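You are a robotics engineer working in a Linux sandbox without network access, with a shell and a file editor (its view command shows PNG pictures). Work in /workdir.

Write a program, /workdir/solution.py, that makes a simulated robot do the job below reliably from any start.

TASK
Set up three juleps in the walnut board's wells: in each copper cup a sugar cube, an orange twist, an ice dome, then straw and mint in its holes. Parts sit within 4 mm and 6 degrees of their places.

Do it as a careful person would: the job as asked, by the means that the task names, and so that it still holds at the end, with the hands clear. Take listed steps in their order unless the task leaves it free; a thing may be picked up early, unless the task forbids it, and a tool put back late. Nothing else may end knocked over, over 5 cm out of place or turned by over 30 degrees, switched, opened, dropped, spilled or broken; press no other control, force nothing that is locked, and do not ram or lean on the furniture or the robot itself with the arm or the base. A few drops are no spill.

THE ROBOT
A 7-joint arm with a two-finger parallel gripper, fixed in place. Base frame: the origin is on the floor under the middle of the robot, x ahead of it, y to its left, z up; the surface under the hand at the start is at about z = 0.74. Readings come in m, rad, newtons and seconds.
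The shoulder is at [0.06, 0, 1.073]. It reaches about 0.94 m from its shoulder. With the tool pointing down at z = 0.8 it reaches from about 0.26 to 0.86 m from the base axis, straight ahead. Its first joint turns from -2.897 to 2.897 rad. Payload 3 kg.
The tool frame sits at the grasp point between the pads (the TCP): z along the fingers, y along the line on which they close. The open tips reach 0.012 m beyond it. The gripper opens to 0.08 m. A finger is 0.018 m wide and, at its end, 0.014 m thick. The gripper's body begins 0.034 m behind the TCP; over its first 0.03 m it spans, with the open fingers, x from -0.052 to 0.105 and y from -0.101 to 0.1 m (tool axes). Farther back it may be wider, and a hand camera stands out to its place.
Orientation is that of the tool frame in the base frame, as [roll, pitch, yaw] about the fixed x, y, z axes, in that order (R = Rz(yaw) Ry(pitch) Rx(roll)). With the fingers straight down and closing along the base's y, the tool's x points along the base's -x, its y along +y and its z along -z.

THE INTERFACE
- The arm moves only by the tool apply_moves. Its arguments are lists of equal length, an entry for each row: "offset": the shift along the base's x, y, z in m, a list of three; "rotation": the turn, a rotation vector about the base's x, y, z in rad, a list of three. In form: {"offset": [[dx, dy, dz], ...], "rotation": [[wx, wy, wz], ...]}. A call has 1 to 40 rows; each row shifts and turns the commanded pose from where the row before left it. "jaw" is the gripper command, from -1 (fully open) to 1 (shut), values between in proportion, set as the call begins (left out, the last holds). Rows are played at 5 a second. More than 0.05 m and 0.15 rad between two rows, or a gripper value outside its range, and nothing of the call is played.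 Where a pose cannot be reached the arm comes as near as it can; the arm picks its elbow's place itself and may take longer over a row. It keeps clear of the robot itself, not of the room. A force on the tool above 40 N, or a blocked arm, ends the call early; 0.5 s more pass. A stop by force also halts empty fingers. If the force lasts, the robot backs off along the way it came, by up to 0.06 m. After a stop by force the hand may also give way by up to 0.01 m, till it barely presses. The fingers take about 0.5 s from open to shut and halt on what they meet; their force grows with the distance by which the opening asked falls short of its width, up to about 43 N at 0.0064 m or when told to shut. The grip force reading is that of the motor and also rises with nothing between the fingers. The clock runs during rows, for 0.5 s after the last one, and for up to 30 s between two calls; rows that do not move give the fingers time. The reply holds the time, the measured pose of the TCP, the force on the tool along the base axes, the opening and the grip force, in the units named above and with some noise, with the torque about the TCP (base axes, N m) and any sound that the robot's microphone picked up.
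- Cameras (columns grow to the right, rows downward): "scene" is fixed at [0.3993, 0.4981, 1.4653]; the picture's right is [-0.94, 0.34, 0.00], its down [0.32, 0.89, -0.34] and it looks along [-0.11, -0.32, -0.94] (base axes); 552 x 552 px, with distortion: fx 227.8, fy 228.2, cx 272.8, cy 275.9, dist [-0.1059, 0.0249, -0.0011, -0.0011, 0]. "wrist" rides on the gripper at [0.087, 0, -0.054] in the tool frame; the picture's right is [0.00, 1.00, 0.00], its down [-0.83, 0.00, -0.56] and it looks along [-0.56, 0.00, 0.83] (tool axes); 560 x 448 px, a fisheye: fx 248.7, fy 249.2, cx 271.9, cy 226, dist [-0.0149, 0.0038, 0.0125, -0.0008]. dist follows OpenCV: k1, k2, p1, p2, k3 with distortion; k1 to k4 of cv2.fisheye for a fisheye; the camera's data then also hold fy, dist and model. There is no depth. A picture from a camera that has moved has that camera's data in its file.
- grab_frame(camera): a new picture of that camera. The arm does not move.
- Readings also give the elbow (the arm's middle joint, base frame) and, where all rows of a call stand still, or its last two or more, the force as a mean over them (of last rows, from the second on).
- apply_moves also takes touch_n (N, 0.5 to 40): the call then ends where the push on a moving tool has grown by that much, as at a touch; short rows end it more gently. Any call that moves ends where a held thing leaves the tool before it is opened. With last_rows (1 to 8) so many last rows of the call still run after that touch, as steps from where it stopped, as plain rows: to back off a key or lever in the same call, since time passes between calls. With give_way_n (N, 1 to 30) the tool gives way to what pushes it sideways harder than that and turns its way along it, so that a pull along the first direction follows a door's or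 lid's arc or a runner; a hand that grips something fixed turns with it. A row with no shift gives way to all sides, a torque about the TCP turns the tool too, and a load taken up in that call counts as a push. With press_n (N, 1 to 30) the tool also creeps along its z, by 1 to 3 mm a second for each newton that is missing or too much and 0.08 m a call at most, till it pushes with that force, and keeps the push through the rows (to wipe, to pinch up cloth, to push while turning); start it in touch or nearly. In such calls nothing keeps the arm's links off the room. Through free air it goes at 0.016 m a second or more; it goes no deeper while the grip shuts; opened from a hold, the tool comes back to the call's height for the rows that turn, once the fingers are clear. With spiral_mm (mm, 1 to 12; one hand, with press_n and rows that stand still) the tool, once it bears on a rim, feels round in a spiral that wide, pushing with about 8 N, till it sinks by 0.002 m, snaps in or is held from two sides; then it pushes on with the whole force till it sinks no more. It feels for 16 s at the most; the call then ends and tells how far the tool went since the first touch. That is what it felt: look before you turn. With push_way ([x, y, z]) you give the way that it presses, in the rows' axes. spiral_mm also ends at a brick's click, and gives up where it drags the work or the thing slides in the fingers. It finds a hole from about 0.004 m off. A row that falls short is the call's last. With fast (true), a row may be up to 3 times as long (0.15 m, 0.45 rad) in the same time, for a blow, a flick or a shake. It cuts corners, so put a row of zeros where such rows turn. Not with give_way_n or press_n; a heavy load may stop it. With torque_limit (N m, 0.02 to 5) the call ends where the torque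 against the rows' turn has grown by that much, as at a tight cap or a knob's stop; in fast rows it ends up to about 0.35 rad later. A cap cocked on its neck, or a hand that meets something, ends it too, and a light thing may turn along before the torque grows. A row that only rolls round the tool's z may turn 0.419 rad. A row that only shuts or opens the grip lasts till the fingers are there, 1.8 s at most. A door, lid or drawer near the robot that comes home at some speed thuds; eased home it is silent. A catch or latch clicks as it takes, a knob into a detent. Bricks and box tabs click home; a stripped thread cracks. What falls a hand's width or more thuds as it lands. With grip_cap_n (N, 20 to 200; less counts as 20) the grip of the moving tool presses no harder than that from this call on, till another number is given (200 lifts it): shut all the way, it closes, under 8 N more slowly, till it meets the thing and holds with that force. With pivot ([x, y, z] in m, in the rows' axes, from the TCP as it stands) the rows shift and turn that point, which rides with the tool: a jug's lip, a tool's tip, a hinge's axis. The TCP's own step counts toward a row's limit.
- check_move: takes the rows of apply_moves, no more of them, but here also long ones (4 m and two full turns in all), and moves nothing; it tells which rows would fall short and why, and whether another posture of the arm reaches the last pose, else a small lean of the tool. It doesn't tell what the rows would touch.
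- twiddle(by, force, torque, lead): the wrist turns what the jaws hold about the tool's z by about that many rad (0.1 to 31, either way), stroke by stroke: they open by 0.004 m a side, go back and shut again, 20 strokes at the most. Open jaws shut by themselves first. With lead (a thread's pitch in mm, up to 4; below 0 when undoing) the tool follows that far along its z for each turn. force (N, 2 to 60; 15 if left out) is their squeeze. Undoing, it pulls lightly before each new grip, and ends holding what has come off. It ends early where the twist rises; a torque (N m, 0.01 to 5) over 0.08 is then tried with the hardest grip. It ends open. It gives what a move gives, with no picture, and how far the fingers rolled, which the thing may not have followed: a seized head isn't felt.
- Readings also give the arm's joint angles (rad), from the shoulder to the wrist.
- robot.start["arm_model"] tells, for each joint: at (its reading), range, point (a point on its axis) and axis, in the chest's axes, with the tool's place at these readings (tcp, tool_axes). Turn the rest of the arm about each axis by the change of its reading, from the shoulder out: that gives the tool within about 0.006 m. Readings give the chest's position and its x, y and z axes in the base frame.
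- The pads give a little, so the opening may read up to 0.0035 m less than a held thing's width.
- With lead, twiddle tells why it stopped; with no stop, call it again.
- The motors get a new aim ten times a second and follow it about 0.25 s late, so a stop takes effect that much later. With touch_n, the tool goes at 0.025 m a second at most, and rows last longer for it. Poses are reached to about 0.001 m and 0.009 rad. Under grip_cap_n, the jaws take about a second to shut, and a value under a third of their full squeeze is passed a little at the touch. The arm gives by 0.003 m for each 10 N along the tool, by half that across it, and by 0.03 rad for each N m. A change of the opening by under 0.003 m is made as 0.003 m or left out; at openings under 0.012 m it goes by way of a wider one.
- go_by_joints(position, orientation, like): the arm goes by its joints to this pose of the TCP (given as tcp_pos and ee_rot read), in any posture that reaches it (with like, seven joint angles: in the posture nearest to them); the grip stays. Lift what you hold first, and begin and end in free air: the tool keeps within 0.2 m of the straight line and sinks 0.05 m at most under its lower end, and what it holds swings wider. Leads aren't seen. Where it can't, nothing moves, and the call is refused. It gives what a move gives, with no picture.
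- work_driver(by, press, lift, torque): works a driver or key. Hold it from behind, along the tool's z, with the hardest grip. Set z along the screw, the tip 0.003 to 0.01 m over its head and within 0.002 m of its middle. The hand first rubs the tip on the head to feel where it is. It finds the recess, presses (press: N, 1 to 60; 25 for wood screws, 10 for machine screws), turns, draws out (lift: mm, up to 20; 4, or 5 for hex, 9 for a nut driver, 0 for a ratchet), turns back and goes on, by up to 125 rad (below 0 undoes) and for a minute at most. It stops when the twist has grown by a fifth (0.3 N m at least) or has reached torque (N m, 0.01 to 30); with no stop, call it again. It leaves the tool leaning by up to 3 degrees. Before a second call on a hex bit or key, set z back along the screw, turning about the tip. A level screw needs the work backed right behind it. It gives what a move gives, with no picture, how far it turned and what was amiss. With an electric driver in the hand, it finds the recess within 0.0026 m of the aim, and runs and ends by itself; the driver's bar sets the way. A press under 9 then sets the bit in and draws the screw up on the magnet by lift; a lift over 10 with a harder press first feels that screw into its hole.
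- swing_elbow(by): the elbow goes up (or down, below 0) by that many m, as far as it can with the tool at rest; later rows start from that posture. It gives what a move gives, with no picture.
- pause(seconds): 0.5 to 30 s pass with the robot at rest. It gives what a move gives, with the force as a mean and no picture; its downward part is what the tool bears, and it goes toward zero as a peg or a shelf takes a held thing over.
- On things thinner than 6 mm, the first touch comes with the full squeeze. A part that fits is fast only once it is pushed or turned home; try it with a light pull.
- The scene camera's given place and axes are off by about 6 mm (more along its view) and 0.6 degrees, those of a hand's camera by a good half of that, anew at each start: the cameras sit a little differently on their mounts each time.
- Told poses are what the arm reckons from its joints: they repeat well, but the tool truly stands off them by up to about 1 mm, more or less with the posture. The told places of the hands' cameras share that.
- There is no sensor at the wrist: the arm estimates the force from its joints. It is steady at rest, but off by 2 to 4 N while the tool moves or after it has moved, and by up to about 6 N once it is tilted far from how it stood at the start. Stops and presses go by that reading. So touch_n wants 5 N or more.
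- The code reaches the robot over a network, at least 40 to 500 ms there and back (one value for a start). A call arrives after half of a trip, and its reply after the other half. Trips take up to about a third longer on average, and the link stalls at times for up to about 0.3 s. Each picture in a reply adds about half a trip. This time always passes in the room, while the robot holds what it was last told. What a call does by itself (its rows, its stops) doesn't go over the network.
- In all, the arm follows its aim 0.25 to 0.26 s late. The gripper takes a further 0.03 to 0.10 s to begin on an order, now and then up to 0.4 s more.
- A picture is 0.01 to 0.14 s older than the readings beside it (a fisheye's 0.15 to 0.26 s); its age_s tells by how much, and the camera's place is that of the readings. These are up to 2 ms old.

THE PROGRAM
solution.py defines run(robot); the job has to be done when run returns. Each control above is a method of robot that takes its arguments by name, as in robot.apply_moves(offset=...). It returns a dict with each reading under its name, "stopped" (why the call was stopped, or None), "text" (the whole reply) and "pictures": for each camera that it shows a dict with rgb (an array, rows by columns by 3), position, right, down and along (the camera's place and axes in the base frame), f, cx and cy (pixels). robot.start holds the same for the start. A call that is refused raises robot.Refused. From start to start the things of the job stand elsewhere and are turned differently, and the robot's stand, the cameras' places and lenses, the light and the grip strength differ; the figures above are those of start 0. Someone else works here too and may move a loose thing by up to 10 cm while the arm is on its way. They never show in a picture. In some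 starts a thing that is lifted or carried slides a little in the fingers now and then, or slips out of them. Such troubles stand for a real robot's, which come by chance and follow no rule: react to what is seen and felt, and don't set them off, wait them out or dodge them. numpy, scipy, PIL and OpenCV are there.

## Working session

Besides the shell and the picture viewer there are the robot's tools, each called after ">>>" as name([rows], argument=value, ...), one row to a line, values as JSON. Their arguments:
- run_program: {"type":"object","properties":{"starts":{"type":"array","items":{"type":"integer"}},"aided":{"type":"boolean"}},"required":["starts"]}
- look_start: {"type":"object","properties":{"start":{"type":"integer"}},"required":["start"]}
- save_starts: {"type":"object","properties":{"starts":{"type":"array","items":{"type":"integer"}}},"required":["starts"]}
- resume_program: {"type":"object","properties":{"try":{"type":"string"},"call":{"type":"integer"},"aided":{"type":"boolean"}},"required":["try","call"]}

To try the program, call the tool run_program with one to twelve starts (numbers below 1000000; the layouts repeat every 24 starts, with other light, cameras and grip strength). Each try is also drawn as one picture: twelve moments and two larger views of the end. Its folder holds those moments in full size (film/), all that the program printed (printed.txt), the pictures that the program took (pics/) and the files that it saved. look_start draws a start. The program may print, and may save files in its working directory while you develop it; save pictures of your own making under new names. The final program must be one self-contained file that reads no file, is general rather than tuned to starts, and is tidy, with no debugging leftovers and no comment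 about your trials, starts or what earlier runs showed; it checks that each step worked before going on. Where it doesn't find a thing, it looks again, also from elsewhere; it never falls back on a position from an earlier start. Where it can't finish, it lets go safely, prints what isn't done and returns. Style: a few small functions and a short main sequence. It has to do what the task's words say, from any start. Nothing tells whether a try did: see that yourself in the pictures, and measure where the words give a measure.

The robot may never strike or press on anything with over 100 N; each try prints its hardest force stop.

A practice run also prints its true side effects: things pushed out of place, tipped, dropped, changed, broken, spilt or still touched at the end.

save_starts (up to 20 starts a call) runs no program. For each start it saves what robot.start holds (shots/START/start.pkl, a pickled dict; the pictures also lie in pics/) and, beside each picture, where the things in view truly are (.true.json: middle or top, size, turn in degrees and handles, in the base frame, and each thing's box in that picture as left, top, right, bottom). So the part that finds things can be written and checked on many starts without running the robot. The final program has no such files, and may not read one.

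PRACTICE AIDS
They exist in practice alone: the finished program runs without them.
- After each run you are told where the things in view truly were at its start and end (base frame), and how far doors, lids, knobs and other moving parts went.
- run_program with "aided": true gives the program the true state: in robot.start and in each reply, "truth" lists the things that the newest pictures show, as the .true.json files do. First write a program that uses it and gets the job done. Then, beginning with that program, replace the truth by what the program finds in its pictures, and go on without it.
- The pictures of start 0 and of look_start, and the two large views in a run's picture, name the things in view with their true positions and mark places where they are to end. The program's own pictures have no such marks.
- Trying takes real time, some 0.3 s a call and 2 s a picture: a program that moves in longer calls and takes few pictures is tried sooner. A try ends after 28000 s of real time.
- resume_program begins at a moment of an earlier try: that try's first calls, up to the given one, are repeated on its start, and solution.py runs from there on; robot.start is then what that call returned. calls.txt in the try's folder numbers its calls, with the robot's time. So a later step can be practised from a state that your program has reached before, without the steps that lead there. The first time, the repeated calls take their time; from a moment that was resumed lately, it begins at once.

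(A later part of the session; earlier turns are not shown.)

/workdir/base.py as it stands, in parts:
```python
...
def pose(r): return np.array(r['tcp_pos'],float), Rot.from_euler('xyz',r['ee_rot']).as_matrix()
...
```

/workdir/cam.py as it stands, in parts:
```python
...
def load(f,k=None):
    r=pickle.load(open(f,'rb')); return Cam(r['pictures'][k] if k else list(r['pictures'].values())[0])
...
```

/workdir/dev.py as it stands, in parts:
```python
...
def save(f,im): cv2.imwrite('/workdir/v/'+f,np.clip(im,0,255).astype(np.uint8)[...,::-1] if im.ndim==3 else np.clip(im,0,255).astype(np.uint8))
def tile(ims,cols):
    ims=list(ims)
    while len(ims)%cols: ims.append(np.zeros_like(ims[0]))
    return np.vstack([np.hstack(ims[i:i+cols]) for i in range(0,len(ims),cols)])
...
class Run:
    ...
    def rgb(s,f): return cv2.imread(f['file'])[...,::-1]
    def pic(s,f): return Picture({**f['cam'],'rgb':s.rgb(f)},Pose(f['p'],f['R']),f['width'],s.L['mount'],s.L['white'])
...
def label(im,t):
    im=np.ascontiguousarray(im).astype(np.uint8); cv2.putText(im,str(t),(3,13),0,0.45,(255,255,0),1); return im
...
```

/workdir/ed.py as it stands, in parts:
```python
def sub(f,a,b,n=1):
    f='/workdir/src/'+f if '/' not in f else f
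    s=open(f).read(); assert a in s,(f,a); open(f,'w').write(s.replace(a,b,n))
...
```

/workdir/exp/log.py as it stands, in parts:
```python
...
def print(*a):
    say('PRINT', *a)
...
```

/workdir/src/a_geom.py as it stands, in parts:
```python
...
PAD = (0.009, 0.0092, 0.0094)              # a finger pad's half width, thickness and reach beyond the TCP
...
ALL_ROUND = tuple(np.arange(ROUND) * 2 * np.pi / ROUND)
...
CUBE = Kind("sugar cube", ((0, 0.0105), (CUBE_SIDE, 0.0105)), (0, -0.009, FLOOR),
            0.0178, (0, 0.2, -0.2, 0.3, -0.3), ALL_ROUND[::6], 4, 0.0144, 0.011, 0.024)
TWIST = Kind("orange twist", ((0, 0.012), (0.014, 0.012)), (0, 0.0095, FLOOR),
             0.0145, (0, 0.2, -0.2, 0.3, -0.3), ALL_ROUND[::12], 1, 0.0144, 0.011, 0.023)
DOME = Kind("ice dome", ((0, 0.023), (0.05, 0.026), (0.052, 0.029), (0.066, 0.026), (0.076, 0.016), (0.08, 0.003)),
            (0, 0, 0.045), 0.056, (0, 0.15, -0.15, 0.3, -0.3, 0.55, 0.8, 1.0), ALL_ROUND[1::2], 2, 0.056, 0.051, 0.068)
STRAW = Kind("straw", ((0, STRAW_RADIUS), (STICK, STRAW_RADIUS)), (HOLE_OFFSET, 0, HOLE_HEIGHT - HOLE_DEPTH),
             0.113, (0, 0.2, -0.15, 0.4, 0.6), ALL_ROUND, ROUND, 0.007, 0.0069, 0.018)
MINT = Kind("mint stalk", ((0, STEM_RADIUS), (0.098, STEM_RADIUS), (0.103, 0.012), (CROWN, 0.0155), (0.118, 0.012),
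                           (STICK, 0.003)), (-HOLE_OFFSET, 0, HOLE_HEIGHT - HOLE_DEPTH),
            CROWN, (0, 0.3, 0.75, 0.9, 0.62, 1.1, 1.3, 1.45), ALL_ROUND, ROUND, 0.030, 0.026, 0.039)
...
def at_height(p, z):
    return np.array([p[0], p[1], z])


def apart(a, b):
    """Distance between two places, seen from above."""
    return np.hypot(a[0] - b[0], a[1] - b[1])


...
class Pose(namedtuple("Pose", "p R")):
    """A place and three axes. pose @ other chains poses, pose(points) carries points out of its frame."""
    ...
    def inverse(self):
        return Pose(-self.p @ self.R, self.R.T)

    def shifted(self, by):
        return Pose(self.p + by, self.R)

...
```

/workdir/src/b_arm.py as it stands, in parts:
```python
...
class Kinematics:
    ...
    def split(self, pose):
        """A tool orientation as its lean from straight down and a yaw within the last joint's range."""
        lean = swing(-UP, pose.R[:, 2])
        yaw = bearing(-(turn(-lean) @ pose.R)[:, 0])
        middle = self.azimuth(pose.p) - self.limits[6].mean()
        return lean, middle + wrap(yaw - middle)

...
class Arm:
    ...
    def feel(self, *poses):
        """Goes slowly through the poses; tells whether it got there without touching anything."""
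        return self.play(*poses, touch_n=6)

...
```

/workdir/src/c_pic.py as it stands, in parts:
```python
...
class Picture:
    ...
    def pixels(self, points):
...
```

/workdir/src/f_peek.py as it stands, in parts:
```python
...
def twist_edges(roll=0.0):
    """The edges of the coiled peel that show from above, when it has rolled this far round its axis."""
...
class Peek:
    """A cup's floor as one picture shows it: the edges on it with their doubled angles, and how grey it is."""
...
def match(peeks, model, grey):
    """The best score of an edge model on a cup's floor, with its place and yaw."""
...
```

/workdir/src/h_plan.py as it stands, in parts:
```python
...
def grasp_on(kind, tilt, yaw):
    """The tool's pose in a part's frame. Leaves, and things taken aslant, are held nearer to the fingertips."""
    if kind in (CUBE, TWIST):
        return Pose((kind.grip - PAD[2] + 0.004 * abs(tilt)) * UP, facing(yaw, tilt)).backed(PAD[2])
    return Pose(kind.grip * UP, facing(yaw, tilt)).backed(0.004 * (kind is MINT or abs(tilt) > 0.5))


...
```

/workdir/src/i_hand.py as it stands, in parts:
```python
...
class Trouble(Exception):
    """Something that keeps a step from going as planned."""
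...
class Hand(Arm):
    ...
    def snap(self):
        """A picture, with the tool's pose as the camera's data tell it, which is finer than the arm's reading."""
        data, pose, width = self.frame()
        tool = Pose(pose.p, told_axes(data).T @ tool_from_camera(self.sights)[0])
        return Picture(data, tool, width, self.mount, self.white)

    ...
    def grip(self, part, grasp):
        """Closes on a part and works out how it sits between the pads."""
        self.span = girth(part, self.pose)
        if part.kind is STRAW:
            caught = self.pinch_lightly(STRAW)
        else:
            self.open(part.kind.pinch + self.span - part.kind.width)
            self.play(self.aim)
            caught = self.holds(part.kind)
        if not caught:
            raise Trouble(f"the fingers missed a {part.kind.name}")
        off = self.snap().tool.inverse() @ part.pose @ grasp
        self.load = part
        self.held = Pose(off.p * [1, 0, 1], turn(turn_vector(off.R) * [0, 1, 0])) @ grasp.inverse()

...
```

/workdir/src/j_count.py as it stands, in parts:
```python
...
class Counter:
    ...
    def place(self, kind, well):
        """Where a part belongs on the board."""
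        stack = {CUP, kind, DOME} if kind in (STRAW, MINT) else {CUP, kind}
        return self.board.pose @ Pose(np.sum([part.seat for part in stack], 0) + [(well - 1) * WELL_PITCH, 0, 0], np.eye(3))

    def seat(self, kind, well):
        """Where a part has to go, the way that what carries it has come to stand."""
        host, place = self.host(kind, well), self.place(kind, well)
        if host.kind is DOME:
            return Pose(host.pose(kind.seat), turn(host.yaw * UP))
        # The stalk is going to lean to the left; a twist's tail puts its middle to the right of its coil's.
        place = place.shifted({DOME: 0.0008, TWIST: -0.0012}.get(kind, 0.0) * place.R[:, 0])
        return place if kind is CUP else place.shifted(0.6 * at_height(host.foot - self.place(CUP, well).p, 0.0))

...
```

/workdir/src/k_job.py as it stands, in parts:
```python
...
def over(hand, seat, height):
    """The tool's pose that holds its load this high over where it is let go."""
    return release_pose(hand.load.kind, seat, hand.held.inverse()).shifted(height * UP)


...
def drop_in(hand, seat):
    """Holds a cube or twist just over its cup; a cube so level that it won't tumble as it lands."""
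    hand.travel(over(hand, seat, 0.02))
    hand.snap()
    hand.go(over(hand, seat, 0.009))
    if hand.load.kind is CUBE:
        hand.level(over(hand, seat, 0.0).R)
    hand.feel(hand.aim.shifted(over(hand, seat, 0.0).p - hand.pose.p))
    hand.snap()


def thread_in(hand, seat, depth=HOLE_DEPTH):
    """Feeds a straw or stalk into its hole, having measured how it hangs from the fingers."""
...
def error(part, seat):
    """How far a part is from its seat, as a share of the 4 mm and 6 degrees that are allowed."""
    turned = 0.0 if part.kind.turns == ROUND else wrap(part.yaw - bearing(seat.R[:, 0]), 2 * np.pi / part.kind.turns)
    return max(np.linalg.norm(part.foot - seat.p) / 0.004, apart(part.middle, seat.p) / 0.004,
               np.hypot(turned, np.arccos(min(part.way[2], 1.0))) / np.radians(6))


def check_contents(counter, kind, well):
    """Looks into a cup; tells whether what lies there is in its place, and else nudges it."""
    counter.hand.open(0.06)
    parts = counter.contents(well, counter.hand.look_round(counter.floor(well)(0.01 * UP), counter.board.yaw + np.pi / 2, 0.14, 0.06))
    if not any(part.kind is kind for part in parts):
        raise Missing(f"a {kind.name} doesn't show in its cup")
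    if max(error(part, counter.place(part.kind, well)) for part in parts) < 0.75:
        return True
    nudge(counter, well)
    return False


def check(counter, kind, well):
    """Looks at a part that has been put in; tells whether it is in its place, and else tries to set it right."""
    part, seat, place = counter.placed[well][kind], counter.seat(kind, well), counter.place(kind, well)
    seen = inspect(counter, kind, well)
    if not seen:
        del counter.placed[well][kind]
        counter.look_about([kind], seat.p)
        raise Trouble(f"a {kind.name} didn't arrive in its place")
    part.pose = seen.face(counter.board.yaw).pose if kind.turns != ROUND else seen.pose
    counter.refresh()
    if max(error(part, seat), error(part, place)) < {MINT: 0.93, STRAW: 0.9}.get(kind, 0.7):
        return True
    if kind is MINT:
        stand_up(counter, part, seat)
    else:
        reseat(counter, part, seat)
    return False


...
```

```bash
cd /workdir && cat > t106.py <<'P'
from dev import *
def samples():
    out=[]
    for d in sorted(glob.glob('runs/04[89]_start*/log.pkl')+glob.glob('runs/0[5-9]*_start*/log.pkl')):
        r=Run(d.split('/')[1])
        for e in r.L['events']:
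            if e[0]=='see' and len(e)>5:
                t=[t for t in e[5] if 'twist' in t['name'] and t['centre'][2]<0.79]
                if t: out.append((r,e,t[0]))
    return out
def view(r,e,t,k=-1,cell=0.00013):
    f=r.F[e[1]+k]; p=r.pic(f); fl=Pose(*e[3]); n=120
    c=[Pose(*q[1]).p for q in e[4] if 'twist' in q[0]]; c=c[0] if c else np.array(t['centre'])
    v,u=np.mgrid[-90:90,-n:n]*cell
    pts=at_height(c,fl.p[2]+0.01)+u[...,None]*fl.R[:,0]-v[...,None]*fl.R[:,1]
    im=cv2.remap(np.float32(p.rgb),p.pixels(np.float32(pts)),None,cv2.INTER_CUBIC); return im*220/np.percentile(im,99)
if __name__=='__main__':
    S=samples(); print(len(S),[ (s[0].dir[-12:],s[2]['tilt']) for s in S if s[2]['tilt']>5])
    A=[s for s in S if s[2]['tilt']>5]; B=[s for s in S if s[2]['tilt']<=5]
    ims=[label(view(*s),'%s t%d'%(s[0].dir[-12:],s[2]['tilt'])) for s in A[::max(len(A)//10,1)][:10]+B[::max(len(B)//10,1)][:10]]
    save('a.png',tile(ims,5))
P
python3 t106.py | cut -c1-600
```

```text
Traceback (most recent call last):
  File "/workdir/t106.py", line 18, in <module>
    S=samples(); print(len(S),[ (s[0].dir[-12:],s[2]['tilt']) for s in S if s[2]['tilt']>5])
  File "/workdir/t106.py", line 8, in samples
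    t=[t for t in e[5] if 'twist' in t['name'] and t['centre'][2]<0.79]
                                     ~^^^^^^^^
TypeError: string indices must be integers, not 'str'
```

View /workdir/v/a.png

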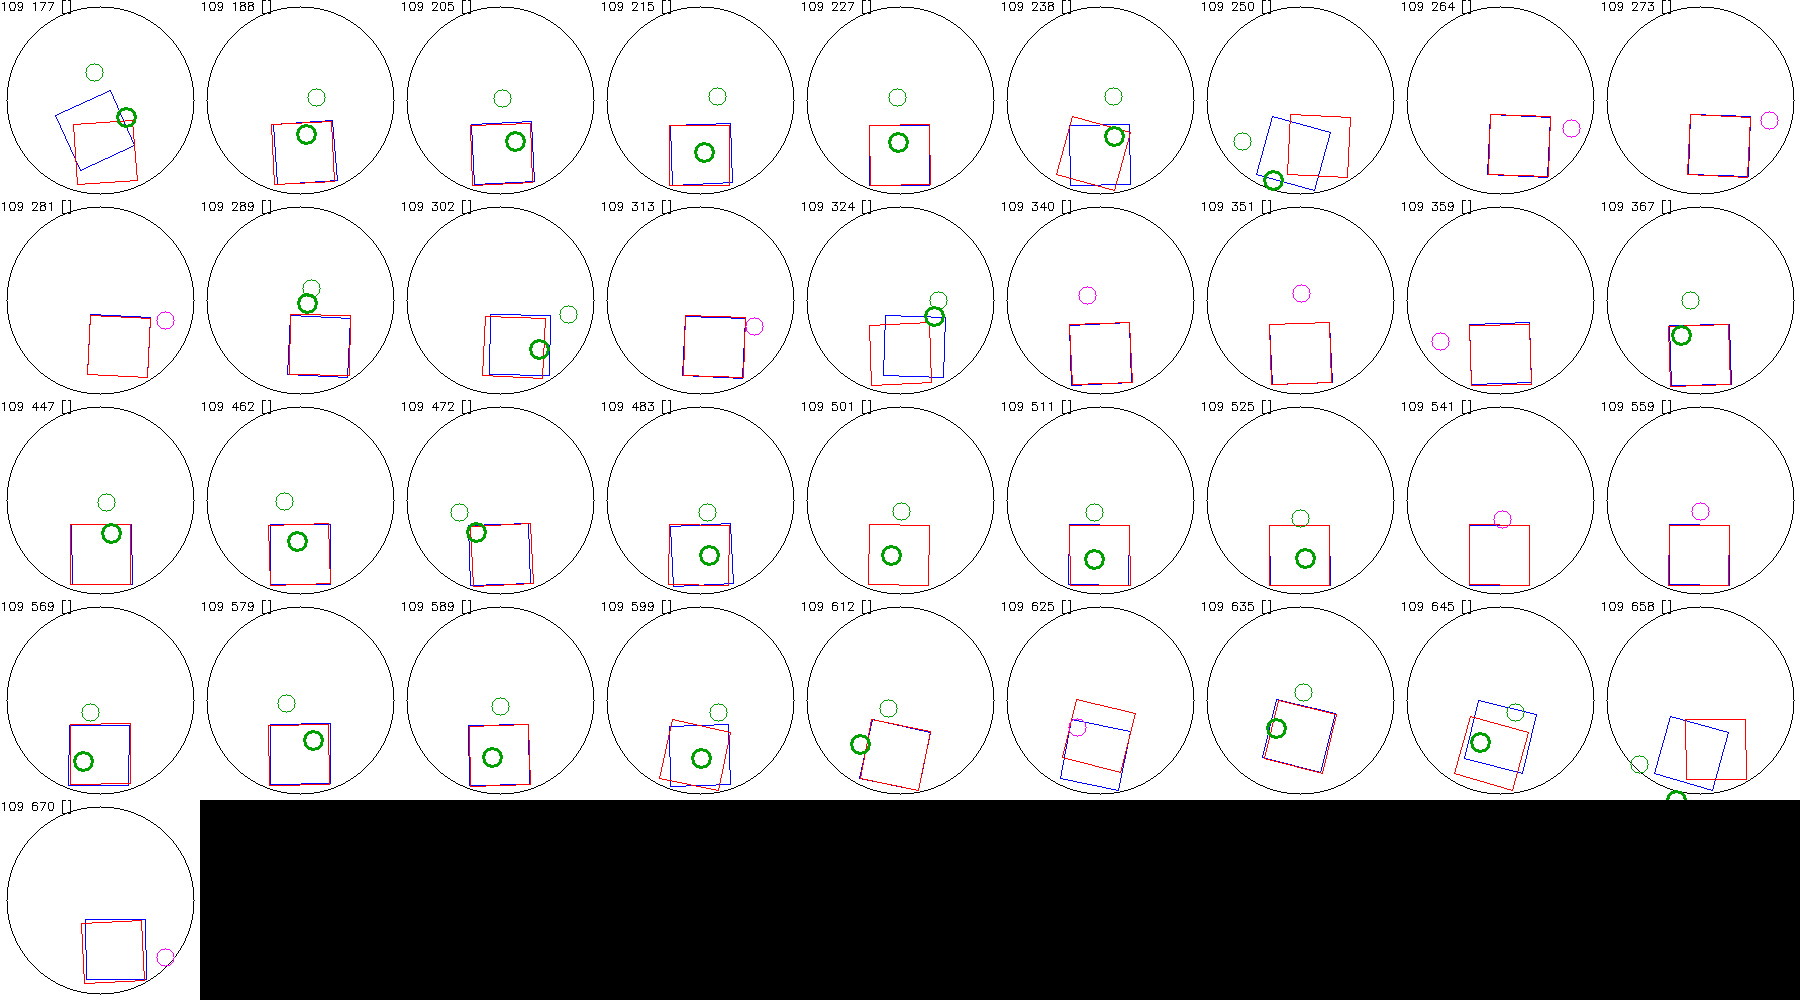

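```bash
cd /workdir && sed -i "s/04\[89\]_start/049_start/" t106.py && python3 t106.py | cut -c1-700
```

```text
51 [('049_start110', 23), ('049_start110', 60), ('049_start110', 60), ('049_start110', 60), ('049_start110', 60), ('049_start110', 60), ('049_start110', 60), ('049_start110', 60), ('049_start110', 60), ('049_start110', 60), ('049_start110', 60), ('050_start104', 60), ('050_start104', 60), ('050_start104', 60), ('050_start104', 60), ('050_start104', 60), ('050_start104', 60), ('050_start104', 60)]
```

View /workdir/v/a.png

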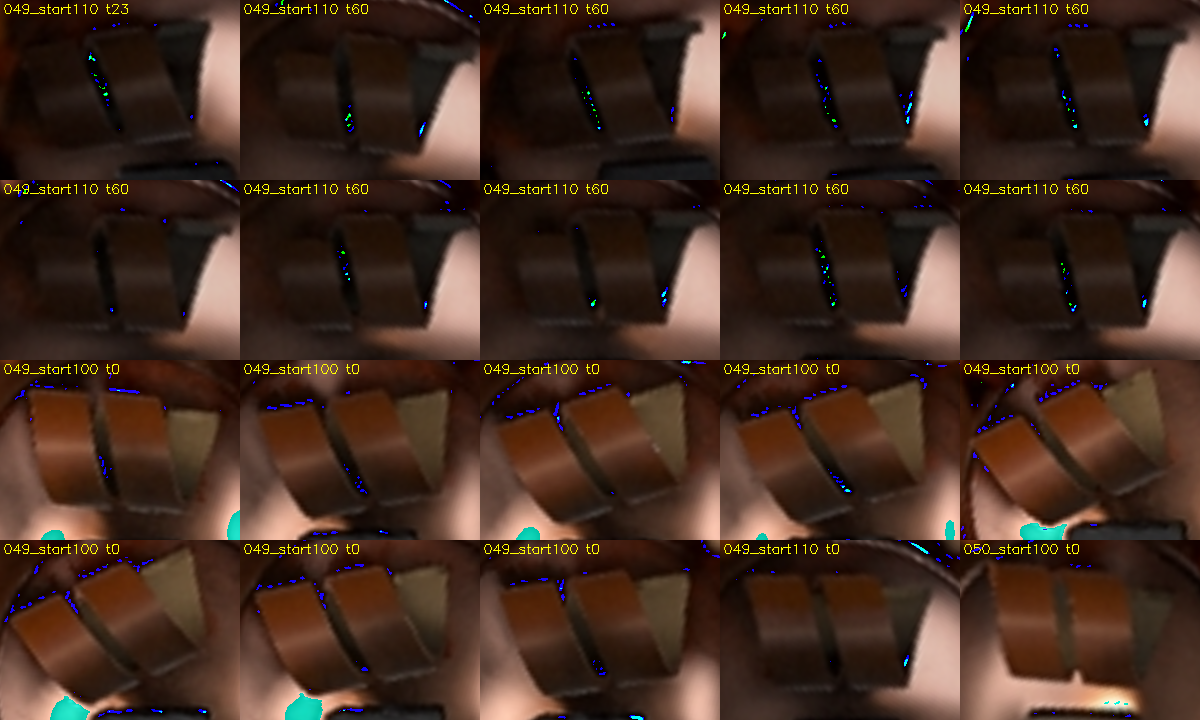

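```bash
cd /workdir && cat > t107.py <<'P'
from t106 import *
S=samples(); A=[s for s in S if s[2]['tilt']>5]; B=[s for s in S if s[2]['tilt']<=5]
for r,e,t in A[::2]+B[::2]:
    pk=[Peek(r.pic(f),Pose(*e[3])) for f in r.F[e[1]-e[2]:e[1]]]
    res=[match(pk,twist_edges(k*np.pi/3),0.0) for k in (-2,-1,0,1,2)]
    fl=Pose(*e[3]); c=fl.inverse()(t['centre'])
    print(r.dir[-12:],e[2],'t%2d'%t['tilt'],' '.join('%.2f'%x[0] for x in res),'best',np.argmax([x[0] for x in res])-2,'dx',' '.join('%.1f'%((c[0]-x[1].real)*1e3) for x in res[1:4]),'dy',' '.join('%.1f'%((c[1]-x[1].imag)*1e3) for x in res[1:4]))
P
python3 t107.py
```

```text
049_start110 1 t23 0.79 0.90 0.95 0.88 0.66 best 0 dx 1.8 0.1 -1.4 dy -0.7 -0.4 -0.7
049_start110 1 t60 0.74 0.85 0.90 0.91 0.70 best 1 dx 3.4 1.7 0.1 dy -0.6 -0.2 -0.3
049_start110 1 t60 0.73 0.87 0.91 0.96 0.72 best 1 dx 3.4 1.7 0.2 dy -0.7 0.0 -0.7
049_start110 1 t60 0.75 0.88 0.95 0.98 0.77 best 1 dx 2.5 1.0 -0.6 dy 0.2 -0.4 0.1
049_start110 1 t60 0.77 0.89 0.95 0.99 0.75 best 1 dx 3.0 1.4 -0.1 dy -0.4 -0.4 -0.5
049_start110 1 t60 0.77 0.88 0.95 0.98 0.75 best 1 dx 2.7 1.2 -0.4 dy -0.4 -0.4 -0.4
050_start104 1 t60 0.64 0.72 0.76 0.77 0.66 best 1 dx 3.6 1.9 0.5 dy -1.1 -1.5 -1.3
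050_start104 1 t60 0.64 0.73 0.76 0.77 0.66 best 1 dx 3.3 1.7 0.1 dy -0.5 -0.6 -0.6
050_start104 1 t60 0.61 0.70 0.77 0.80 0.62 best 1 dx 2.7 1.0 -0.5 dy -1.9 -0.7 -1.8
049_start100 1 t 0 1.04 1.11 1.14 1.01 0.86 best 0 dx 2.8 1.2 -0.4 dy -2.0 -1.8 -1.1
049_start100 1 t 0 1.07 1.10 1.14 0.99 0.90 best 0 dx 3.2 1.6 0.0 dy -1.7 -1.3 -1.4
049_start100 1 t 0 1.12 1.15 1.20 1.05 0.89 best 0 dx 2.4 0.9 -0.8 dy -0.5 -1.0 -1.3
049_start100 1 t 0 1.10 1.16 1.21 1.07 0.86 best 0 dx 2.4 0.9 -1.0 dy -0.7 -1.0 -0.8
049_start100 1 t 0 1.09 1.16 1.20 1.06 0.86 best 0 dx 2.8 1.3 -0.6 dy -0.8 -1.3 -1.3
049_start100 1 t 0 1.07 1.12 1.20 1.08 0.87 best 0 dx 2.7 0.9 -0.7 dy -2.2 -1.8 -1.9
049_start100 1 t 0 1.13 1.17 1.17 1.04 0.88 best 0 dx 2.5 0.8 -0.8 dy -0.6 -0.8 -1.4
049_start100 1 t 0 1.10 1.17 1.21 1.04 0.87 best 0 dx 2.7 1.2 -0.6 dy -1.0 -1.5 -1.6
049_start100 1 t 0 1.06 1.10 1.18 1.04 0.85 best 0 dx 2.3 0.8 -1.1 dy -0.8 -1.0 -0.6
049_start100 1 t 0 1.11 1.13 1.15 1.03 0.93 best 0 dx 2.7 1.0 -0.6 dy -0.7 -0.4 -0.7
049_start100 1 t 0 1.08 1.13 1.21 1.07 0.90 best 0 dx 3.1 1.5 -0.3 dy -1.7 -1.7 -1.2
049_start100 1 t 0 1.13 1.21 1.23 1.07 0.88 best 0 dx 2.3 0.8 -1.0 dy -0.2 -0.8 -1.0
049_start110 1 t 0 0.95 1.08 1.15 1.01 0.81 best 0 dx 1.1 -0.5 -2.1 dy -0.5 -0.4 -0.3
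049_start110 1 t 0 0.84 0.97 1.05 0.98 0.75 best 0 dx 1.4 -0.5 -2.0 dy -0.1 0.4 0.2
050_start100 1 t 0 1.13 1.23 1.29 1.13 0.94 best 0 dx 3.0 1.5 -0.0 dy -1.9 -1.2 -1.1
050_start100 1 t 0 1.12 1.21 1.29 1.15 0.93 best 0 dx 2.9 1.3 -0.3 dy -1.7 -1.2 -1.1
050_start137 3 t 0 0.61 0.71 0.82 0.74 0.59 best 0 dx 1.3 -0.3 -1.8 dy -0.5 0.2 0.4
```

```bash
cd /workdir && cat > t108.py <<'P'
from dev import *
ims=[]
for name in ('039_start74','039_start79','043_start102','043_start109','047_start128','047_start132','050_start104'):
    r=Run(name); F=r.F; ld=[i for i,f in enumerate(F) if f.get('load') and 'twist' in f['load']]
    T=lambda i:min([t for t in F[i]['truth'] if 'twist' in t['name']],key=lambda t:np.linalg.norm(t['centre']-F[i]['p']),default={'tilt':-1})
    bad=[i for i in ld if T(i)['tilt']>5]; ok=[i for i in ld if T(i)['tilt']==0]
    for i in (ok[0],bad[0],bad[-1]):
        p=r.pic(F[i]); c=p.pixels(np.float32(p.tool([[0,0,0.008]])))[0].astype(int)
        im=p.rgb[c[1]-36:c[1]+36,c[0]-36:c[0]+36]; im=cv2.resize(im,None,fx=3,fy=3,interpolation=cv2.INTER_CUBIC)
        ims.append(label(255*(im/255)**0.7,'%s t%d w%.1f'%(name[-3:],T(i)['tilt'],F[i]['width']*1e3)))
print(T(i))
save('a.png',tile(ims,6))
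P
python3 t108.py
```

```text
{'name': 'orange twist', 'centre': [0.517, 0.009, 0.85], 'size': [0.024, 0.016, 0.014], 'yaw': -2.0, 'tilt': 27, 'foot_top_z': [0.84, 0.86]}
```

View /workdir/v/a.png

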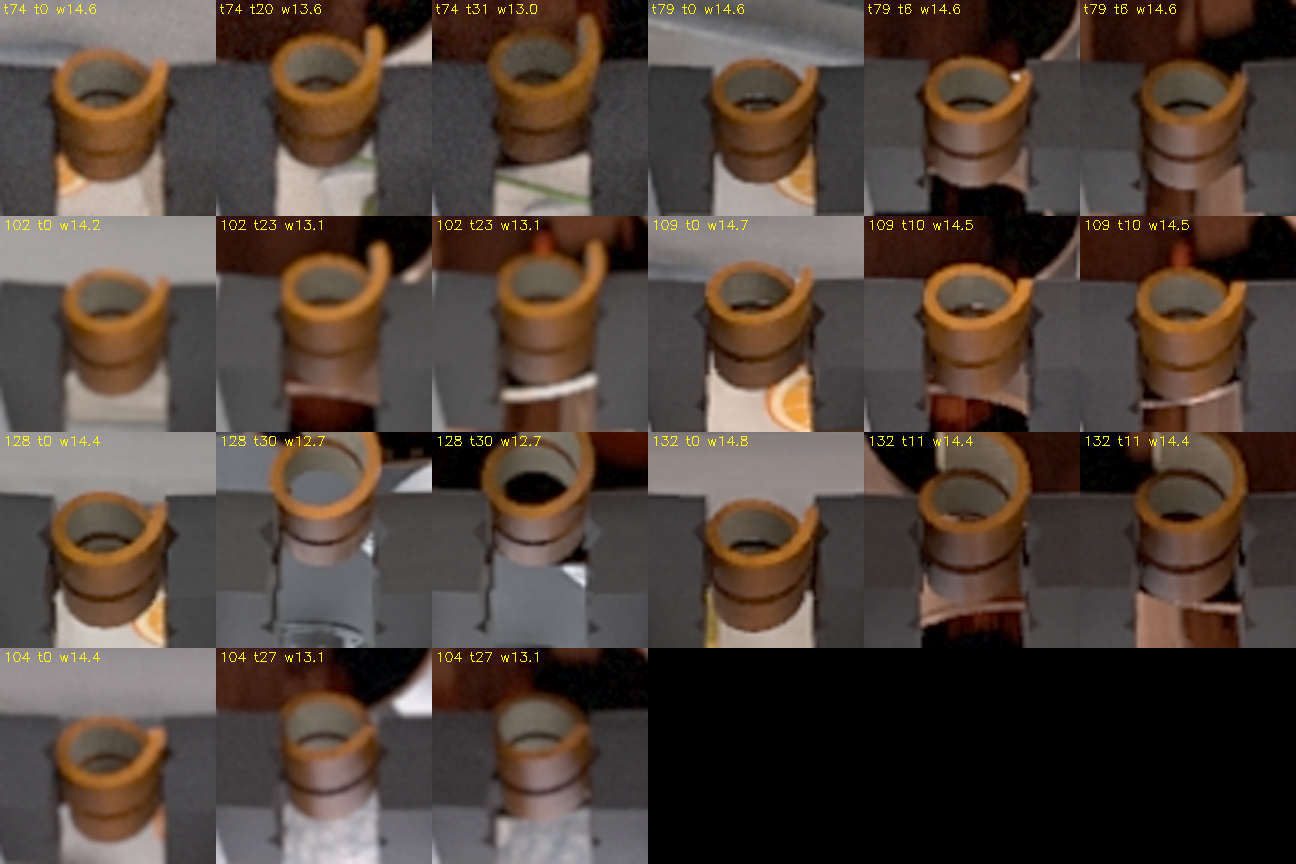

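```bash
cd /workdir && cat > e1.py <<'P'
from ed import *
sub('a_geom.py','0.0145, (0, 0.2, -0.2, 0.3, -0.3), ALL_ROUND[::12]','0.0132, (0, 0.2, -0.2, 0.3, -0.3), ALL_ROUND[::12]')
sub('h_plan.py','(kind.grip - PAD[2] + 0.004 * abs(tilt))','(kind.grip - PAD[2] + (0.004 if kind is CUBE else 0.008) * abs(tilt))')
sub('j_count.py','place.shifted({DOME: 0.0008, TWIST: -0.0012}.get(kind, 0.0) * place.R[:, 0])','place.shifted(place.R @ {DOME: [0.0008, 0, 0], TWIST: [-0.0012, -0.0005, 0]}.get(kind, np.zeros(3)))')
sub('i_hand.py','        self.load = part\n','        self.load, self.span = part, self.width\n')
sub('k_job.py','''    hand.feel(hand.aim.shifted(over(hand, seat, 0.0).p - hand.pose.p))
    hand.snap()
''','''    hand.feel(hand.aim.shifted(over(hand, seat, 0.0).p - hand.pose.p))
    hand.snap()
    if hand.load.kind is TWIST and hand.width < hand.span - 0.0003:
        raise Trouble("a twist has rolled between the fingers")
''')
sub('k_job.py','''    return max(np.linalg.norm(part.foot - seat.p) / 0.004, apart(part.middle, seat.p) / 0.004,
''','''    return max(abs(part.foot[2] - seat.p[2]) / 0.004, apart(part.middle, seat.p) / 0.004,
''')
sub('k_job.py','for part in parts) < 0.75:','for part in parts) < 0.72:')
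sub('k_job.py','{MINT: 0.93, STRAW: 0.9}','{MINT: 0.95, STRAW: 0.9}')
P
python3 e1.py; ./mk.sh exp/log.py
```

```text
(no output)
```

>>> run_program(starts=[115,118,112,113,114,116,119,131], aided=true)

```text
start 115: the program ran to its end; ended at 3636 s after 2439 calls; force stops 0; side effects: none; picture: runs/051_start115/film.png
truly, at the start (base frame, m): walnut serving board middle [0.462, 0.257, 0.751], turned 0.0 degrees; copper julep cup middle [0.569, 0.497, 0.787], turned 114.0 degrees; white sugar cube middle [0.43, 0.125, 0.751], turned -83.0 degrees; orange twist middle [0.436, 0.079, 0.751], turned -89.0 degrees; crushed ice dome middle [0.677, 0.408, 0.784], turned -92.0 degrees; black paper straw middle [0.762, 0.13, 0.808], turned -88.0 degrees; mint stalk middle [0.752, 0.284, 0.749], turned 175.0 degrees; copper julep cup middle [0.453, 0.427, 0.787], turned 20.0 degrees; white sugar cube middle [0.476, 0.13, 0.751], turned -76.0 degrees; orange twist middle [0.482, 0.085, 0.751], turned -83.0 degrees; crushed ice dome middle [0.675, 0.32, 0.784], turned -92.0 degrees; black paper straw middle [0.764, 0.08, 0.808], turned -88.0 degrees; mint stalk middle [0.796, 0.246, 0.749], turned 154.0 degrees; copper julep cup middle [0.766, 0.547, 0.787], turned -10.0 degrees; white sugar cube middle [0.523, 0.136, 0.751], turned -69.0 degrees; orange twist middle [0.529, 0.091, 0.751], turned -77.0 degrees
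truly, at the end (base frame, m): walnut serving board middle [0.462, 0.257, 0.751], turned 0.0 degrees; copper julep cup middle [0.373, 0.257, 0.799], turned -66.0 degrees; crushed ice dome middle [0.375, 0.257, 0.837], turned -180.0 degrees; black paper straw middle [0.45, 0.258, 0.881], turned 42.0 degrees; mint stalk middle [0.478, 0.253, 0.881], turned -63.0 degrees; copper julep cup middle [0.462, 0.257, 0.799], turned -160.0 degrees; crushed ice dome middle [0.463, 0.257, 0.837], turned 176.0 degrees; black paper straw middle [0.537, 0.256, 0.881], turned 109.0 degrees; mint stalk middle [0.566, 0.258, 0.881], turned 57.0 degrees; copper julep cup middle [0.549, 0.257, 0.799], turned 111.0 degrees; crushed ice dome middle [0.55, 0.256, 0.837], turned -179.0 degrees; black paper straw middle [0.362, 0.257, 0.881], turned 106.0 degrees; mint stalk middle [0.39, 0.257, 0.881], turned -95.0 degrees; sugar dish middle [0.479, 0.108, 0.744], turned 7.0 degrees; ice pan middle [0.675, 0.32, 0.745], turned -92.0 degrees

start 118: the program ran to its end; ended at 2108 s after 1534 calls; force stops 0; side effects: none; picture: runs/051_start118/film.png
truly, at the start (base frame, m): walnut serving board middle [0.443, 0.13, 0.751], turned -10.0 degrees; copper julep cup middle [0.441, 0.283, 0.787], turned 163.0 degrees; white sugar cube middle [0.577, -0.135, 0.751], turned -92.0 degrees; orange twist middle [0.576, -0.181, 0.751], turned -98.0 degrees; crushed ice dome middle [0.679, 0.188, 0.784], turned -89.0 degrees; black paper straw middle [0.793, -0.059, 0.808], turned -92.0 degrees; mint stalk middle [0.504, -0.022, 0.749], turned -16.0 degrees; copper julep cup middle [0.621, 0.284, 0.787], turned 36.0 degrees; white sugar cube middle [0.624, -0.136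, 0.751], turned -85.0 degrees; orange twist middle [0.623, -0.182, 0.751], turned -92.0 degrees; crushed ice dome middle [0.679, 0.1, 0.784], turned -89.0 degrees; black paper straw middle [0.792, -0.109, 0.808], turned -92.0 degrees; mint stalk middle [0.762, 0.078, 0.749], turned 29.0 degrees; copper julep cup middle [0.739, 0.335, 0.787], turned -169.0 degrees; white sugar cube middle [0.671, -0.137, 0.751], turned -78.0 degrees; orange twist middle [0.67, -0.183, 0.751], turned -86.0 degrees
truly, at the end (base frame, m): walnut serving board middle [0.443, 0.13, 0.751], turned -10.0 degrees; copper julep cup middle [0.442, 0.131, 0.799], turned 19.0 degrees; crushed ice dome middle [0.356, 0.146, 0.837], turned -9.0 degrees; black paper straw middle [0.369, 0.144, 0.881], turned 63.0 degrees; mint stalk middle [0.432, 0.132, 0.881], turned -146.0 degrees; copper julep cup middle [0.356, 0.146, 0.799], turned 35.0 degrees; crushed ice dome middle [0.531, 0.117, 0.837], turned -10.0 degrees; black paper straw middle [0.455, 0.13, 0.881], turned -152.0 degrees; mint stalk middle [0.341, 0.149, 0.881], turned -63.0 degrees; copper julep cup middle [0.529, 0.116, 0.799], turned -178.0 degrees; crushed ice dome middle [0.442, 0.131, 0.837], turned -10.0 degrees; black paper straw middle [0.543, 0.114, 0.881], turned -150.0 degrees; mint stalk middle [0.516, 0.122, 0.881], turned 102.0 degrees; green bitters bottle middle [0.53, 0.385, 0.792], turned -90.0 degrees; ice pan middle [0.679, 0.1, 0.745], turned -89.0 degrees

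start 112: the program ran to its end; ended at 2086 s after 1458 calls; force stops 0; side effects: none; picture: runs/051_start112/film.png
truly, at the start (base frame, m): walnut serving board middle [0.459, 0.295, 0.751], turned 13.0 degrees; copper julep cup middle [0.539, 0.426, 0.787], turned 93.0 degrees; white sugar cube middle [0.428, 0.16, 0.751], turned -123.0 degrees; orange twist middle [0.404, 0.121, 0.751], turned -129.0 degrees; crushed ice dome middle [0.68, 0.373, 0.784], turned -90.0 degrees; black paper straw middle [0.766, 0.111, 0.808], turned -88.0 degrees; mint stalk middle [0.397, -0.01, 0.749], turned -106.0 degrees; copper julep cup middle [0.417, 0.438, 0.787], turned 51.0 degrees; white sugar cube middle [0.468, 0.134, 0.751], turned -116.0 degrees; orange twist middle [0.443, 0.096, 0.751], turned -123.0 degrees; crushed ice dome middle [0.68, 0.285, 0.784], turned -90.0 degrees; black paper straw middle [0.768, 0.061, 0.808], turned -88.0 degrees; mint stalk middle [0.788, 0.221, 0.763], turned -3.0 degrees; copper julep cup middle [0.665, 0.492, 0.787], turned -36.0 degrees; white sugar cube middle [0.508, 0.109, 0.751], turned -109.0 degrees; orange twist middle [0.483, 0.07, 0.751], turned -117.0 degrees
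truly, at the end (base frame, m): walnut serving board middle [0.459, 0.295, 0.751], turned 12.0 degrees; copper julep cup middle [0.459, 0.295, 0.799], turned -74.0 degrees; crushed ice dome middle [0.372, 0.276, 0.837], turned -168.0 degrees; black paper straw middle [0.533, 0.311, 0.881], turned 106.0 degrees; mint stalk middle [0.388, 0.279, 0.881], turned -48.0 degrees; copper julep cup middle [0.373, 0.276, 0.799], turned -117.0 degrees; crushed ice dome middle [0.458, 0.296, 0.837], turned -167.0 degrees; black paper straw middle [0.361, 0.274, 0.881], turned 59.0 degrees; mint stalk middle [0.56, 0.316, 0.881], turned -148.0 degrees; copper julep cup middle [0.544, 0.314, 0.799], turned 112.0 degrees; crushed ice dome middle [0.544, 0.314, 0.837], turned -167.0 degrees; black paper straw middle [0.446, 0.293, 0.881], turned 105.0 degrees; mint stalk middle [0.473, 0.298, 0.881], turned -108.0 degrees; sugar dish middle [0.456, 0.115, 0.744], turned -32.0 degrees; ice pan middle [0.68, 0.285, 0.745], turned -90.0 degrees; green bitters bottle middle [0.53, 0.585, 0.792], turned -90.0 degrees

start 113: the program ran to its end; ended at 2436 s after 1505 calls; force stops 0; side effects: none; picture: runs/051_start113/film.png
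truly, at the start (base frame, m): walnut serving board middle [0.56, 0.12, 0.751], turned -90.0 degrees; copper julep cup middle [0.612, 0.329, 0.787], turned -146.0 degrees; white sugar cube middle [0.484, -0.079, 0.751], turned -96.0 degrees; orange twist middle [0.479, -0.124, 0.751], turned -102.0 degrees; crushed ice dome middle [0.68, 0.223, 0.784], turned -90.0 degrees; black paper straw middle [0.776, -0.057, 0.808], turned -85.0 degrees; mint stalk middle [0.436, 0.128, 0.749], turned -136.0 degrees; copper julep cup middle [0.779, 0.131, 0.787], turned -84.0 degrees; white sugar cube middle [0.53, -0.084, 0.751], turned -89.0 degrees; orange twist middle [0.525, -0.129, 0.751], turned -96.0 degrees; crushed ice dome middle [0.68, 0.135, 0.784], turned -90.0 degrees; black paper straw middle [0.78, -0.107, 0.808], turned -85.0 degrees; mint stalk middle [0.788, 0.234, 0.749], turned 28.0 degrees; copper julep cup middle [0.717, 0.347, 0.787], turned 100.0 degrees; white sugar cube middle [0.577, -0.089, 0.751], turned -82.0 degrees; orange twist middle [0.572, -0.135, 0.751], turned -90.0 degrees
truly, at the end (base frame, m): walnut serving board middle [0.56, 0.12, 0.751], turned -90.0 degrees; copper julep cup middle [0.559, 0.209, 0.799], turned 124.0 degrees; crushed ice dome middle [0.56, 0.031, 0.837], turned -89.0 degrees; black paper straw middle [0.56, 0.018, 0.881], turned 126.0 degrees; mint stalk middle [0.56, 0.047, 0.881], turned -131.0 degrees; copper julep cup middle [0.56, 0.032, 0.799], turned -174.0 degrees; crushed ice dome middle [0.56, 0.118, 0.837], turned -90.0 degrees; black paper straw middle [0.559, 0.195, 0.881], turned -162.0 degrees; mint stalk middle [0.561, 0.134, 0.878], turned -79.0 degrees; copper julep cup middle [0.56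, 0.119, 0.799], turned 10.0 degrees; crushed ice dome middle [0.559, 0.208, 0.837], turned -90.0 degrees; black paper straw middle [0.56, 0.106, 0.881], turned 139.0 degrees; mint stalk middle [0.663, -0.163, 0.749], turned 77.0 degrees; ice pan middle [0.68, 0.135, 0.745], turned -90.0 degrees; sugar dish middle [0.527, -0.107, 0.744], turned -6.0 degrees; green bitters bottle middle [0.53, 0.435, 0.792], turned -90.0 degrees

start 114: the program ran to its end; ended at 2915 s after 1980 calls; force stops 0; side effects: none; picture: runs/051_start114/film.png
truly, at the start (base frame, m): walnut serving board middle [0.55, 0.13, 0.751], turned -93.0 degrees; copper julep cup middle [0.421, 0.214, 0.787], turned 40.0 degrees; white sugar cube middle [0.553, -0.07, 0.751], turned -82.0 degrees; orange twist middle [0.56, -0.115, 0.751], turned -88.0 degrees; crushed ice dome middle [0.68, 0.223, 0.784], turned -90.0 degrees; black paper straw middle [0.77, -0.065, 0.808], turned -84.0 degrees; mint stalk middle [0.412, 0.033, 0.749], turned 12.0 degrees; copper julep cup middle [0.628, 0.338, 0.787], turned 4.0 degrees; white sugar cube middle [0.6, -0.063, 0.751], turned -75.0 degrees; orange twist middle [0.607, -0.109, 0.751], turned -82.0 degrees; crushed ice dome middle [0.68, 0.135, 0.784], turned -90.0 degrees; black paper straw middle [0.775, -0.114, 0.808], turned -84.0 degrees; mint stalk middle [0.627, -0.16, 0.749], turned -83.0 degrees; copper julep cup middle [0.742, 0.36, 0.787], turned 143.0 degrees; white sugar cube middle [0.646, -0.056, 0.751], turned -68.0 degrees; orange twist middle [0.653, -0.102, 0.751], turned -76.0 degrees
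truly, at the end (base frame, m): walnut serving board middle [0.55, 0.13, 0.751], turned -93.0 degrees; copper julep cup middle [0.55, 0.13, 0.799], turned -52.0 degrees; crushed ice dome middle [0.551, 0.13, 0.837], turned -92.0 degrees; black paper straw middle [0.545, 0.031, 0.881], turned 124.0 degrees; mint stalk middle [0.545, 0.058, 0.881], turned -52.0 degrees; copper julep cup middle [0.554, 0.218, 0.799], turned -103.0 degrees; crushed ice dome middle [0.554, 0.217, 0.837], turned -93.0 degrees; black paper straw middle [0.55, 0.118, 0.881], turned 138.0 degrees; mint stalk middle [0.551, 0.145, 0.881], turned -12.0 degrees; copper julep cup middle [0.545, 0.043, 0.799], turned 50.0 degrees; crushed ice dome middle [0.546, 0.043, 0.837], turned -92.0 degrees; black paper straw middle [0.552, 0.204, 0.881], turned -165.0 degrees; mint stalk middle [0.555, 0.232, 0.881], turned -33.0 degrees; ice pan middle [0.68, 0.135, 0.745], turned -90.0 degrees; sugar dish middle [0.603, -0.086, 0.744], turned 8.0 degrees; green bitters bottle middle [0.53, 0.435, 0.792], turned -90.0 degrees

start 116: the program ran to its end; ended at 2844 s after 1934 calls; force stops 0; side effects: none; picture: runs/051_start116/film.png
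truly, at the start (base frame, m): walnut serving board middle [0.255, 0.532, 0.751], turned 161.0 degrees; copper julep cup middle [0.044, 0.486, 0.787], turned 68.0 degrees; white sugar cube middle [0.453, 0.473, 0.751], turned 3.0 degrees; orange twist middle [0.499, 0.475, 0.751], turned -3.0 degrees; crushed ice dome middle [0.177, 0.68, 0.784], turned 0.0 degrees; mint stalk middle [0.584, 0.439, 0.749], turned 10.0 degrees; copper julep cup middle [0.054, 0.649, 0.787], turned 4.0 degrees; white sugar cube middle [0.451, 0.52, 0.751], turned 10.0 degrees; orange twist middle [0.496, 0.522, 0.751], turned 3.0 degrees; crushed ice dome middle [0.265, 0.68, 0.784], turned 0.0 degrees; black paper straw middle [0.499, 0.751, 0.808], turned 4.0 degrees; mint stalk middle [0.188, 0.774, 0.749], turned 81.0 degrees; copper julep cup middle [0.003, 0.738, 0.787], turned -26.0 degrees; white sugar cube middle [0.448, 0.567, 0.751], turned 17.0 degrees; orange twist middle [0.494, 0.569, 0.751], turned 9.0 degrees; crushed ice dome middle [0.353, 0.68, 0.784], turned 0.0 degrees
truly, at the end (base frame, m): walnut serving board middle [0.255, 0.532, 0.751], turned 161.0 degrees; copper julep cup middle [0.338, 0.503, 0.799], turned 49.0 degrees; crushed ice dome middle [0.338, 0.502, 0.837], turned -20.0 degrees; black paper straw middle [0.35, 0.498, 0.881], turned -22.0 degrees; mint stalk middle [0.324, 0.507, 0.881], turned 88.0 degrees; copper julep cup middle [0.172, 0.561, 0.799], turned -15.0 degrees; crushed ice dome middle [0.255, 0.531, 0.837], turned -19.0 degrees; black paper straw middle [0.266, 0.527, 0.881], turned -78.0 degrees; mint stalk middle [0.241, 0.537, 0.881], turned 124.0 degrees; copper julep cup middle [0.255, 0.532, 0.799], turned -105.0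 degrees; orange twist middle [0.495, 0.57, 0.751], turned 9.0 degrees; crushed ice dome middle [0.172, 0.562, 0.837], turned -19.0 degrees; black paper straw middle [0.183, 0.557, 0.881], turned -48.0 degrees; mint stalk middle [0.158, 0.566, 0.881], turned 130.0 degrees; ice pan middle [0.265, 0.68, 0.745], turned 0.0 degrees; sugar dish middle [0.475, 0.522, 0.744], turned 93.0 degrees

start 119: the program ran to its end; ended at 2843 s after 2192 calls; force stops 0; side effects: jl straw0 on the floor; picture: runs/051_start119/film.png
truly, at the start (base frame, m): walnut serving board middle [0.429, 0.045, 0.751], turned -178.0 degrees; copper julep cup middle [0.458, 0.179, 0.787], turned -110.0 degrees; white sugar cube middle [0.557, -0.11, 0.751], turned -97.0 degrees; orange twist middle [0.551, -0.156, 0.751], turned -103.0 degrees; crushed ice dome middle [0.682, 0.176, 0.784], turned -93.0 degrees; black paper straw middle [0.765, -0.117, 0.808], turned -89.0 degrees; mint stalk middle [0.786, 0.133, 0.749], turned -153.0 degrees; copper julep cup middle [0.567, 0.297, 0.787], turned -145.0 degrees; white sugar cube middle [0.603, -0.116, 0.751], turned -90.0 degrees; orange twist middle [0.598, -0.161, 0.751], turned -97.0 degrees; crushed ice dome middle [0.678, 0.088, 0.784], turned -93.0 degrees; black paper straw middle [0.765, -0.167, 0.808], turned -89.0 degrees; mint stalk middle [0.503, -0.1, 0.758], turned -103.0 degrees; copper julep cup middle [0.743, 0.298, 0.787], turned -98.0 degrees; white sugar cube middle [0.65, -0.122, 0.751], turned -83.0 degrees; orange twist middle [0.644, -0.167, 0.751], turned -91.0 degrees
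truly, at the end (base frame, m): walnut serving board middle [0.429, 0.046, 0.751], turned -179.0 degrees; copper julep cup middle [0.261, 0.515, 0.767], turned 79.0 degrees; orange twist middle [0.554, -0.156, 0.751], turned -104.0 degrees; crushed ice dome middle [0.67, 0.132, 0.784], turned -82.0 degrees; mint stalk middle [0.821, 0.111, 0.751], turned -156.0 degrees; copper julep cup middle [0.34, 0.044, 0.799], turned -17.0 degrees; white sugar cube middle [0.606, -0.116, 0.751], turned -90.0 degrees; crushed ice dome middle [0.682, 0.071, 0.784], turned -92.0 degrees; black paper straw middle [0.766, -0.167, 0.808], turned -89.0 degrees; mint stalk middle [0.358, -0.323, 0.749], turned -157.0 degrees; copper julep cup middle [0.775, 0.202, 0.767], turned 176.0 degrees; white sugar cube middle [0.652, -0.122, 0.751], turned -83.0 degrees; orange twist middle [0.647, -0.167, 0.751], turned -91.0 degrees; crushed ice dome middle [0.34, 0.044, 0.837], turned -1.0 degrees; black paper straw middle [0.327, 0.045, 0.881], turned -1.0 degrees; mint stalk middle [0.356, 0.044, 0.881], turned -89.0 degrees

start 131: the program ran to its end; ended at 1529 s after 1111 calls; force stops 0; side effects: none; picture: runs/051_start131/film.png
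truly, at the start (base frame, m): walnut serving board middle [0.391, 0.549, 0.751], turned -44.0 degrees; copper julep cup middle [0.152, 0.554, 0.787], turned -23.0 degrees; white sugar cube middle [0.503, 0.392, 0.751], turned -44.0 degrees; orange twist middle [0.536, 0.36, 0.751], turned -50.0 degrees; crushed ice dome middle [0.394, 0.709, 0.784], turned -45.0 degrees; black paper straw middle [0.653, 0.576, 0.808], turned -44.0 degrees; mint stalk middle [0.597, 0.617, 0.754], turned 86.0 degrees; copper julep cup middle [0.261, 0.509, 0.787], turned 10.0 degrees; white sugar cube middle [0.536, 0.426, 0.751], turned -37.0 degrees; orange twist middle [0.569, 0.393, 0.751], turned -44.0 degrees; crushed ice dome middle [0.456, 0.647, 0.784], turned -45.0 degrees; black paper straw middle [0.69, 0.541, 0.808], turned -44.0 degrees; mint stalk middle [0.655, 0.44, 0.753], turned -135.0 degrees; copper julep cup middle [0.22, 0.706, 0.787], turned 44.0 degrees; white sugar cube middle [0.569, 0.459, 0.751], turned -30.0 degrees; orange twist middle [0.602, 0.427, 0.751], turned -38.0 degrees
truly, at the end (base frame, m): walnut serving board middle [0.391, 0.549, 0.751], turned -44.0 degrees; copper julep cup middle [0.391, 0.548, 0.799], turned -67.0 degrees; crushed ice dome middle [0.455, 0.488, 0.837], turned -46.0 degrees; black paper straw middle [0.464, 0.479, 0.881], turned -82.0 degrees; mint stalk middle [0.597, 0.617, 0.754], turned 86.0 degrees; copper julep cup middle [0.327, 0.61, 0.799], turned -33.0 degrees; crushed ice dome middle [0.391, 0.549, 0.837], turned -44.0 degrees; black paper straw middle [0.401, 0.541, 0.881], turned -107.0 degrees; mint stalk middle [0.38, 0.559, 0.881], turned 91.0 degrees; copper julep cup middle [0.454, 0.488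, 0.799], turned 1.0 degrees; crushed ice dome middle [0.328, 0.609, 0.837], turned -44.0 degrees; black paper straw middle [0.337, 0.601, 0.881], turned -115.0 degrees; mint stalk middle [0.443, 0.497, 0.881], turned 75.0 degrees; ice pan middle [0.456, 0.647, 0.745], turned -45.0 degrees; sugar dish middle [0.551, 0.408, 0.744], turned 45.0 degrees; straw and mint holder middle [0.673, 0.524, 0.761], turned -44.0 degrees
```

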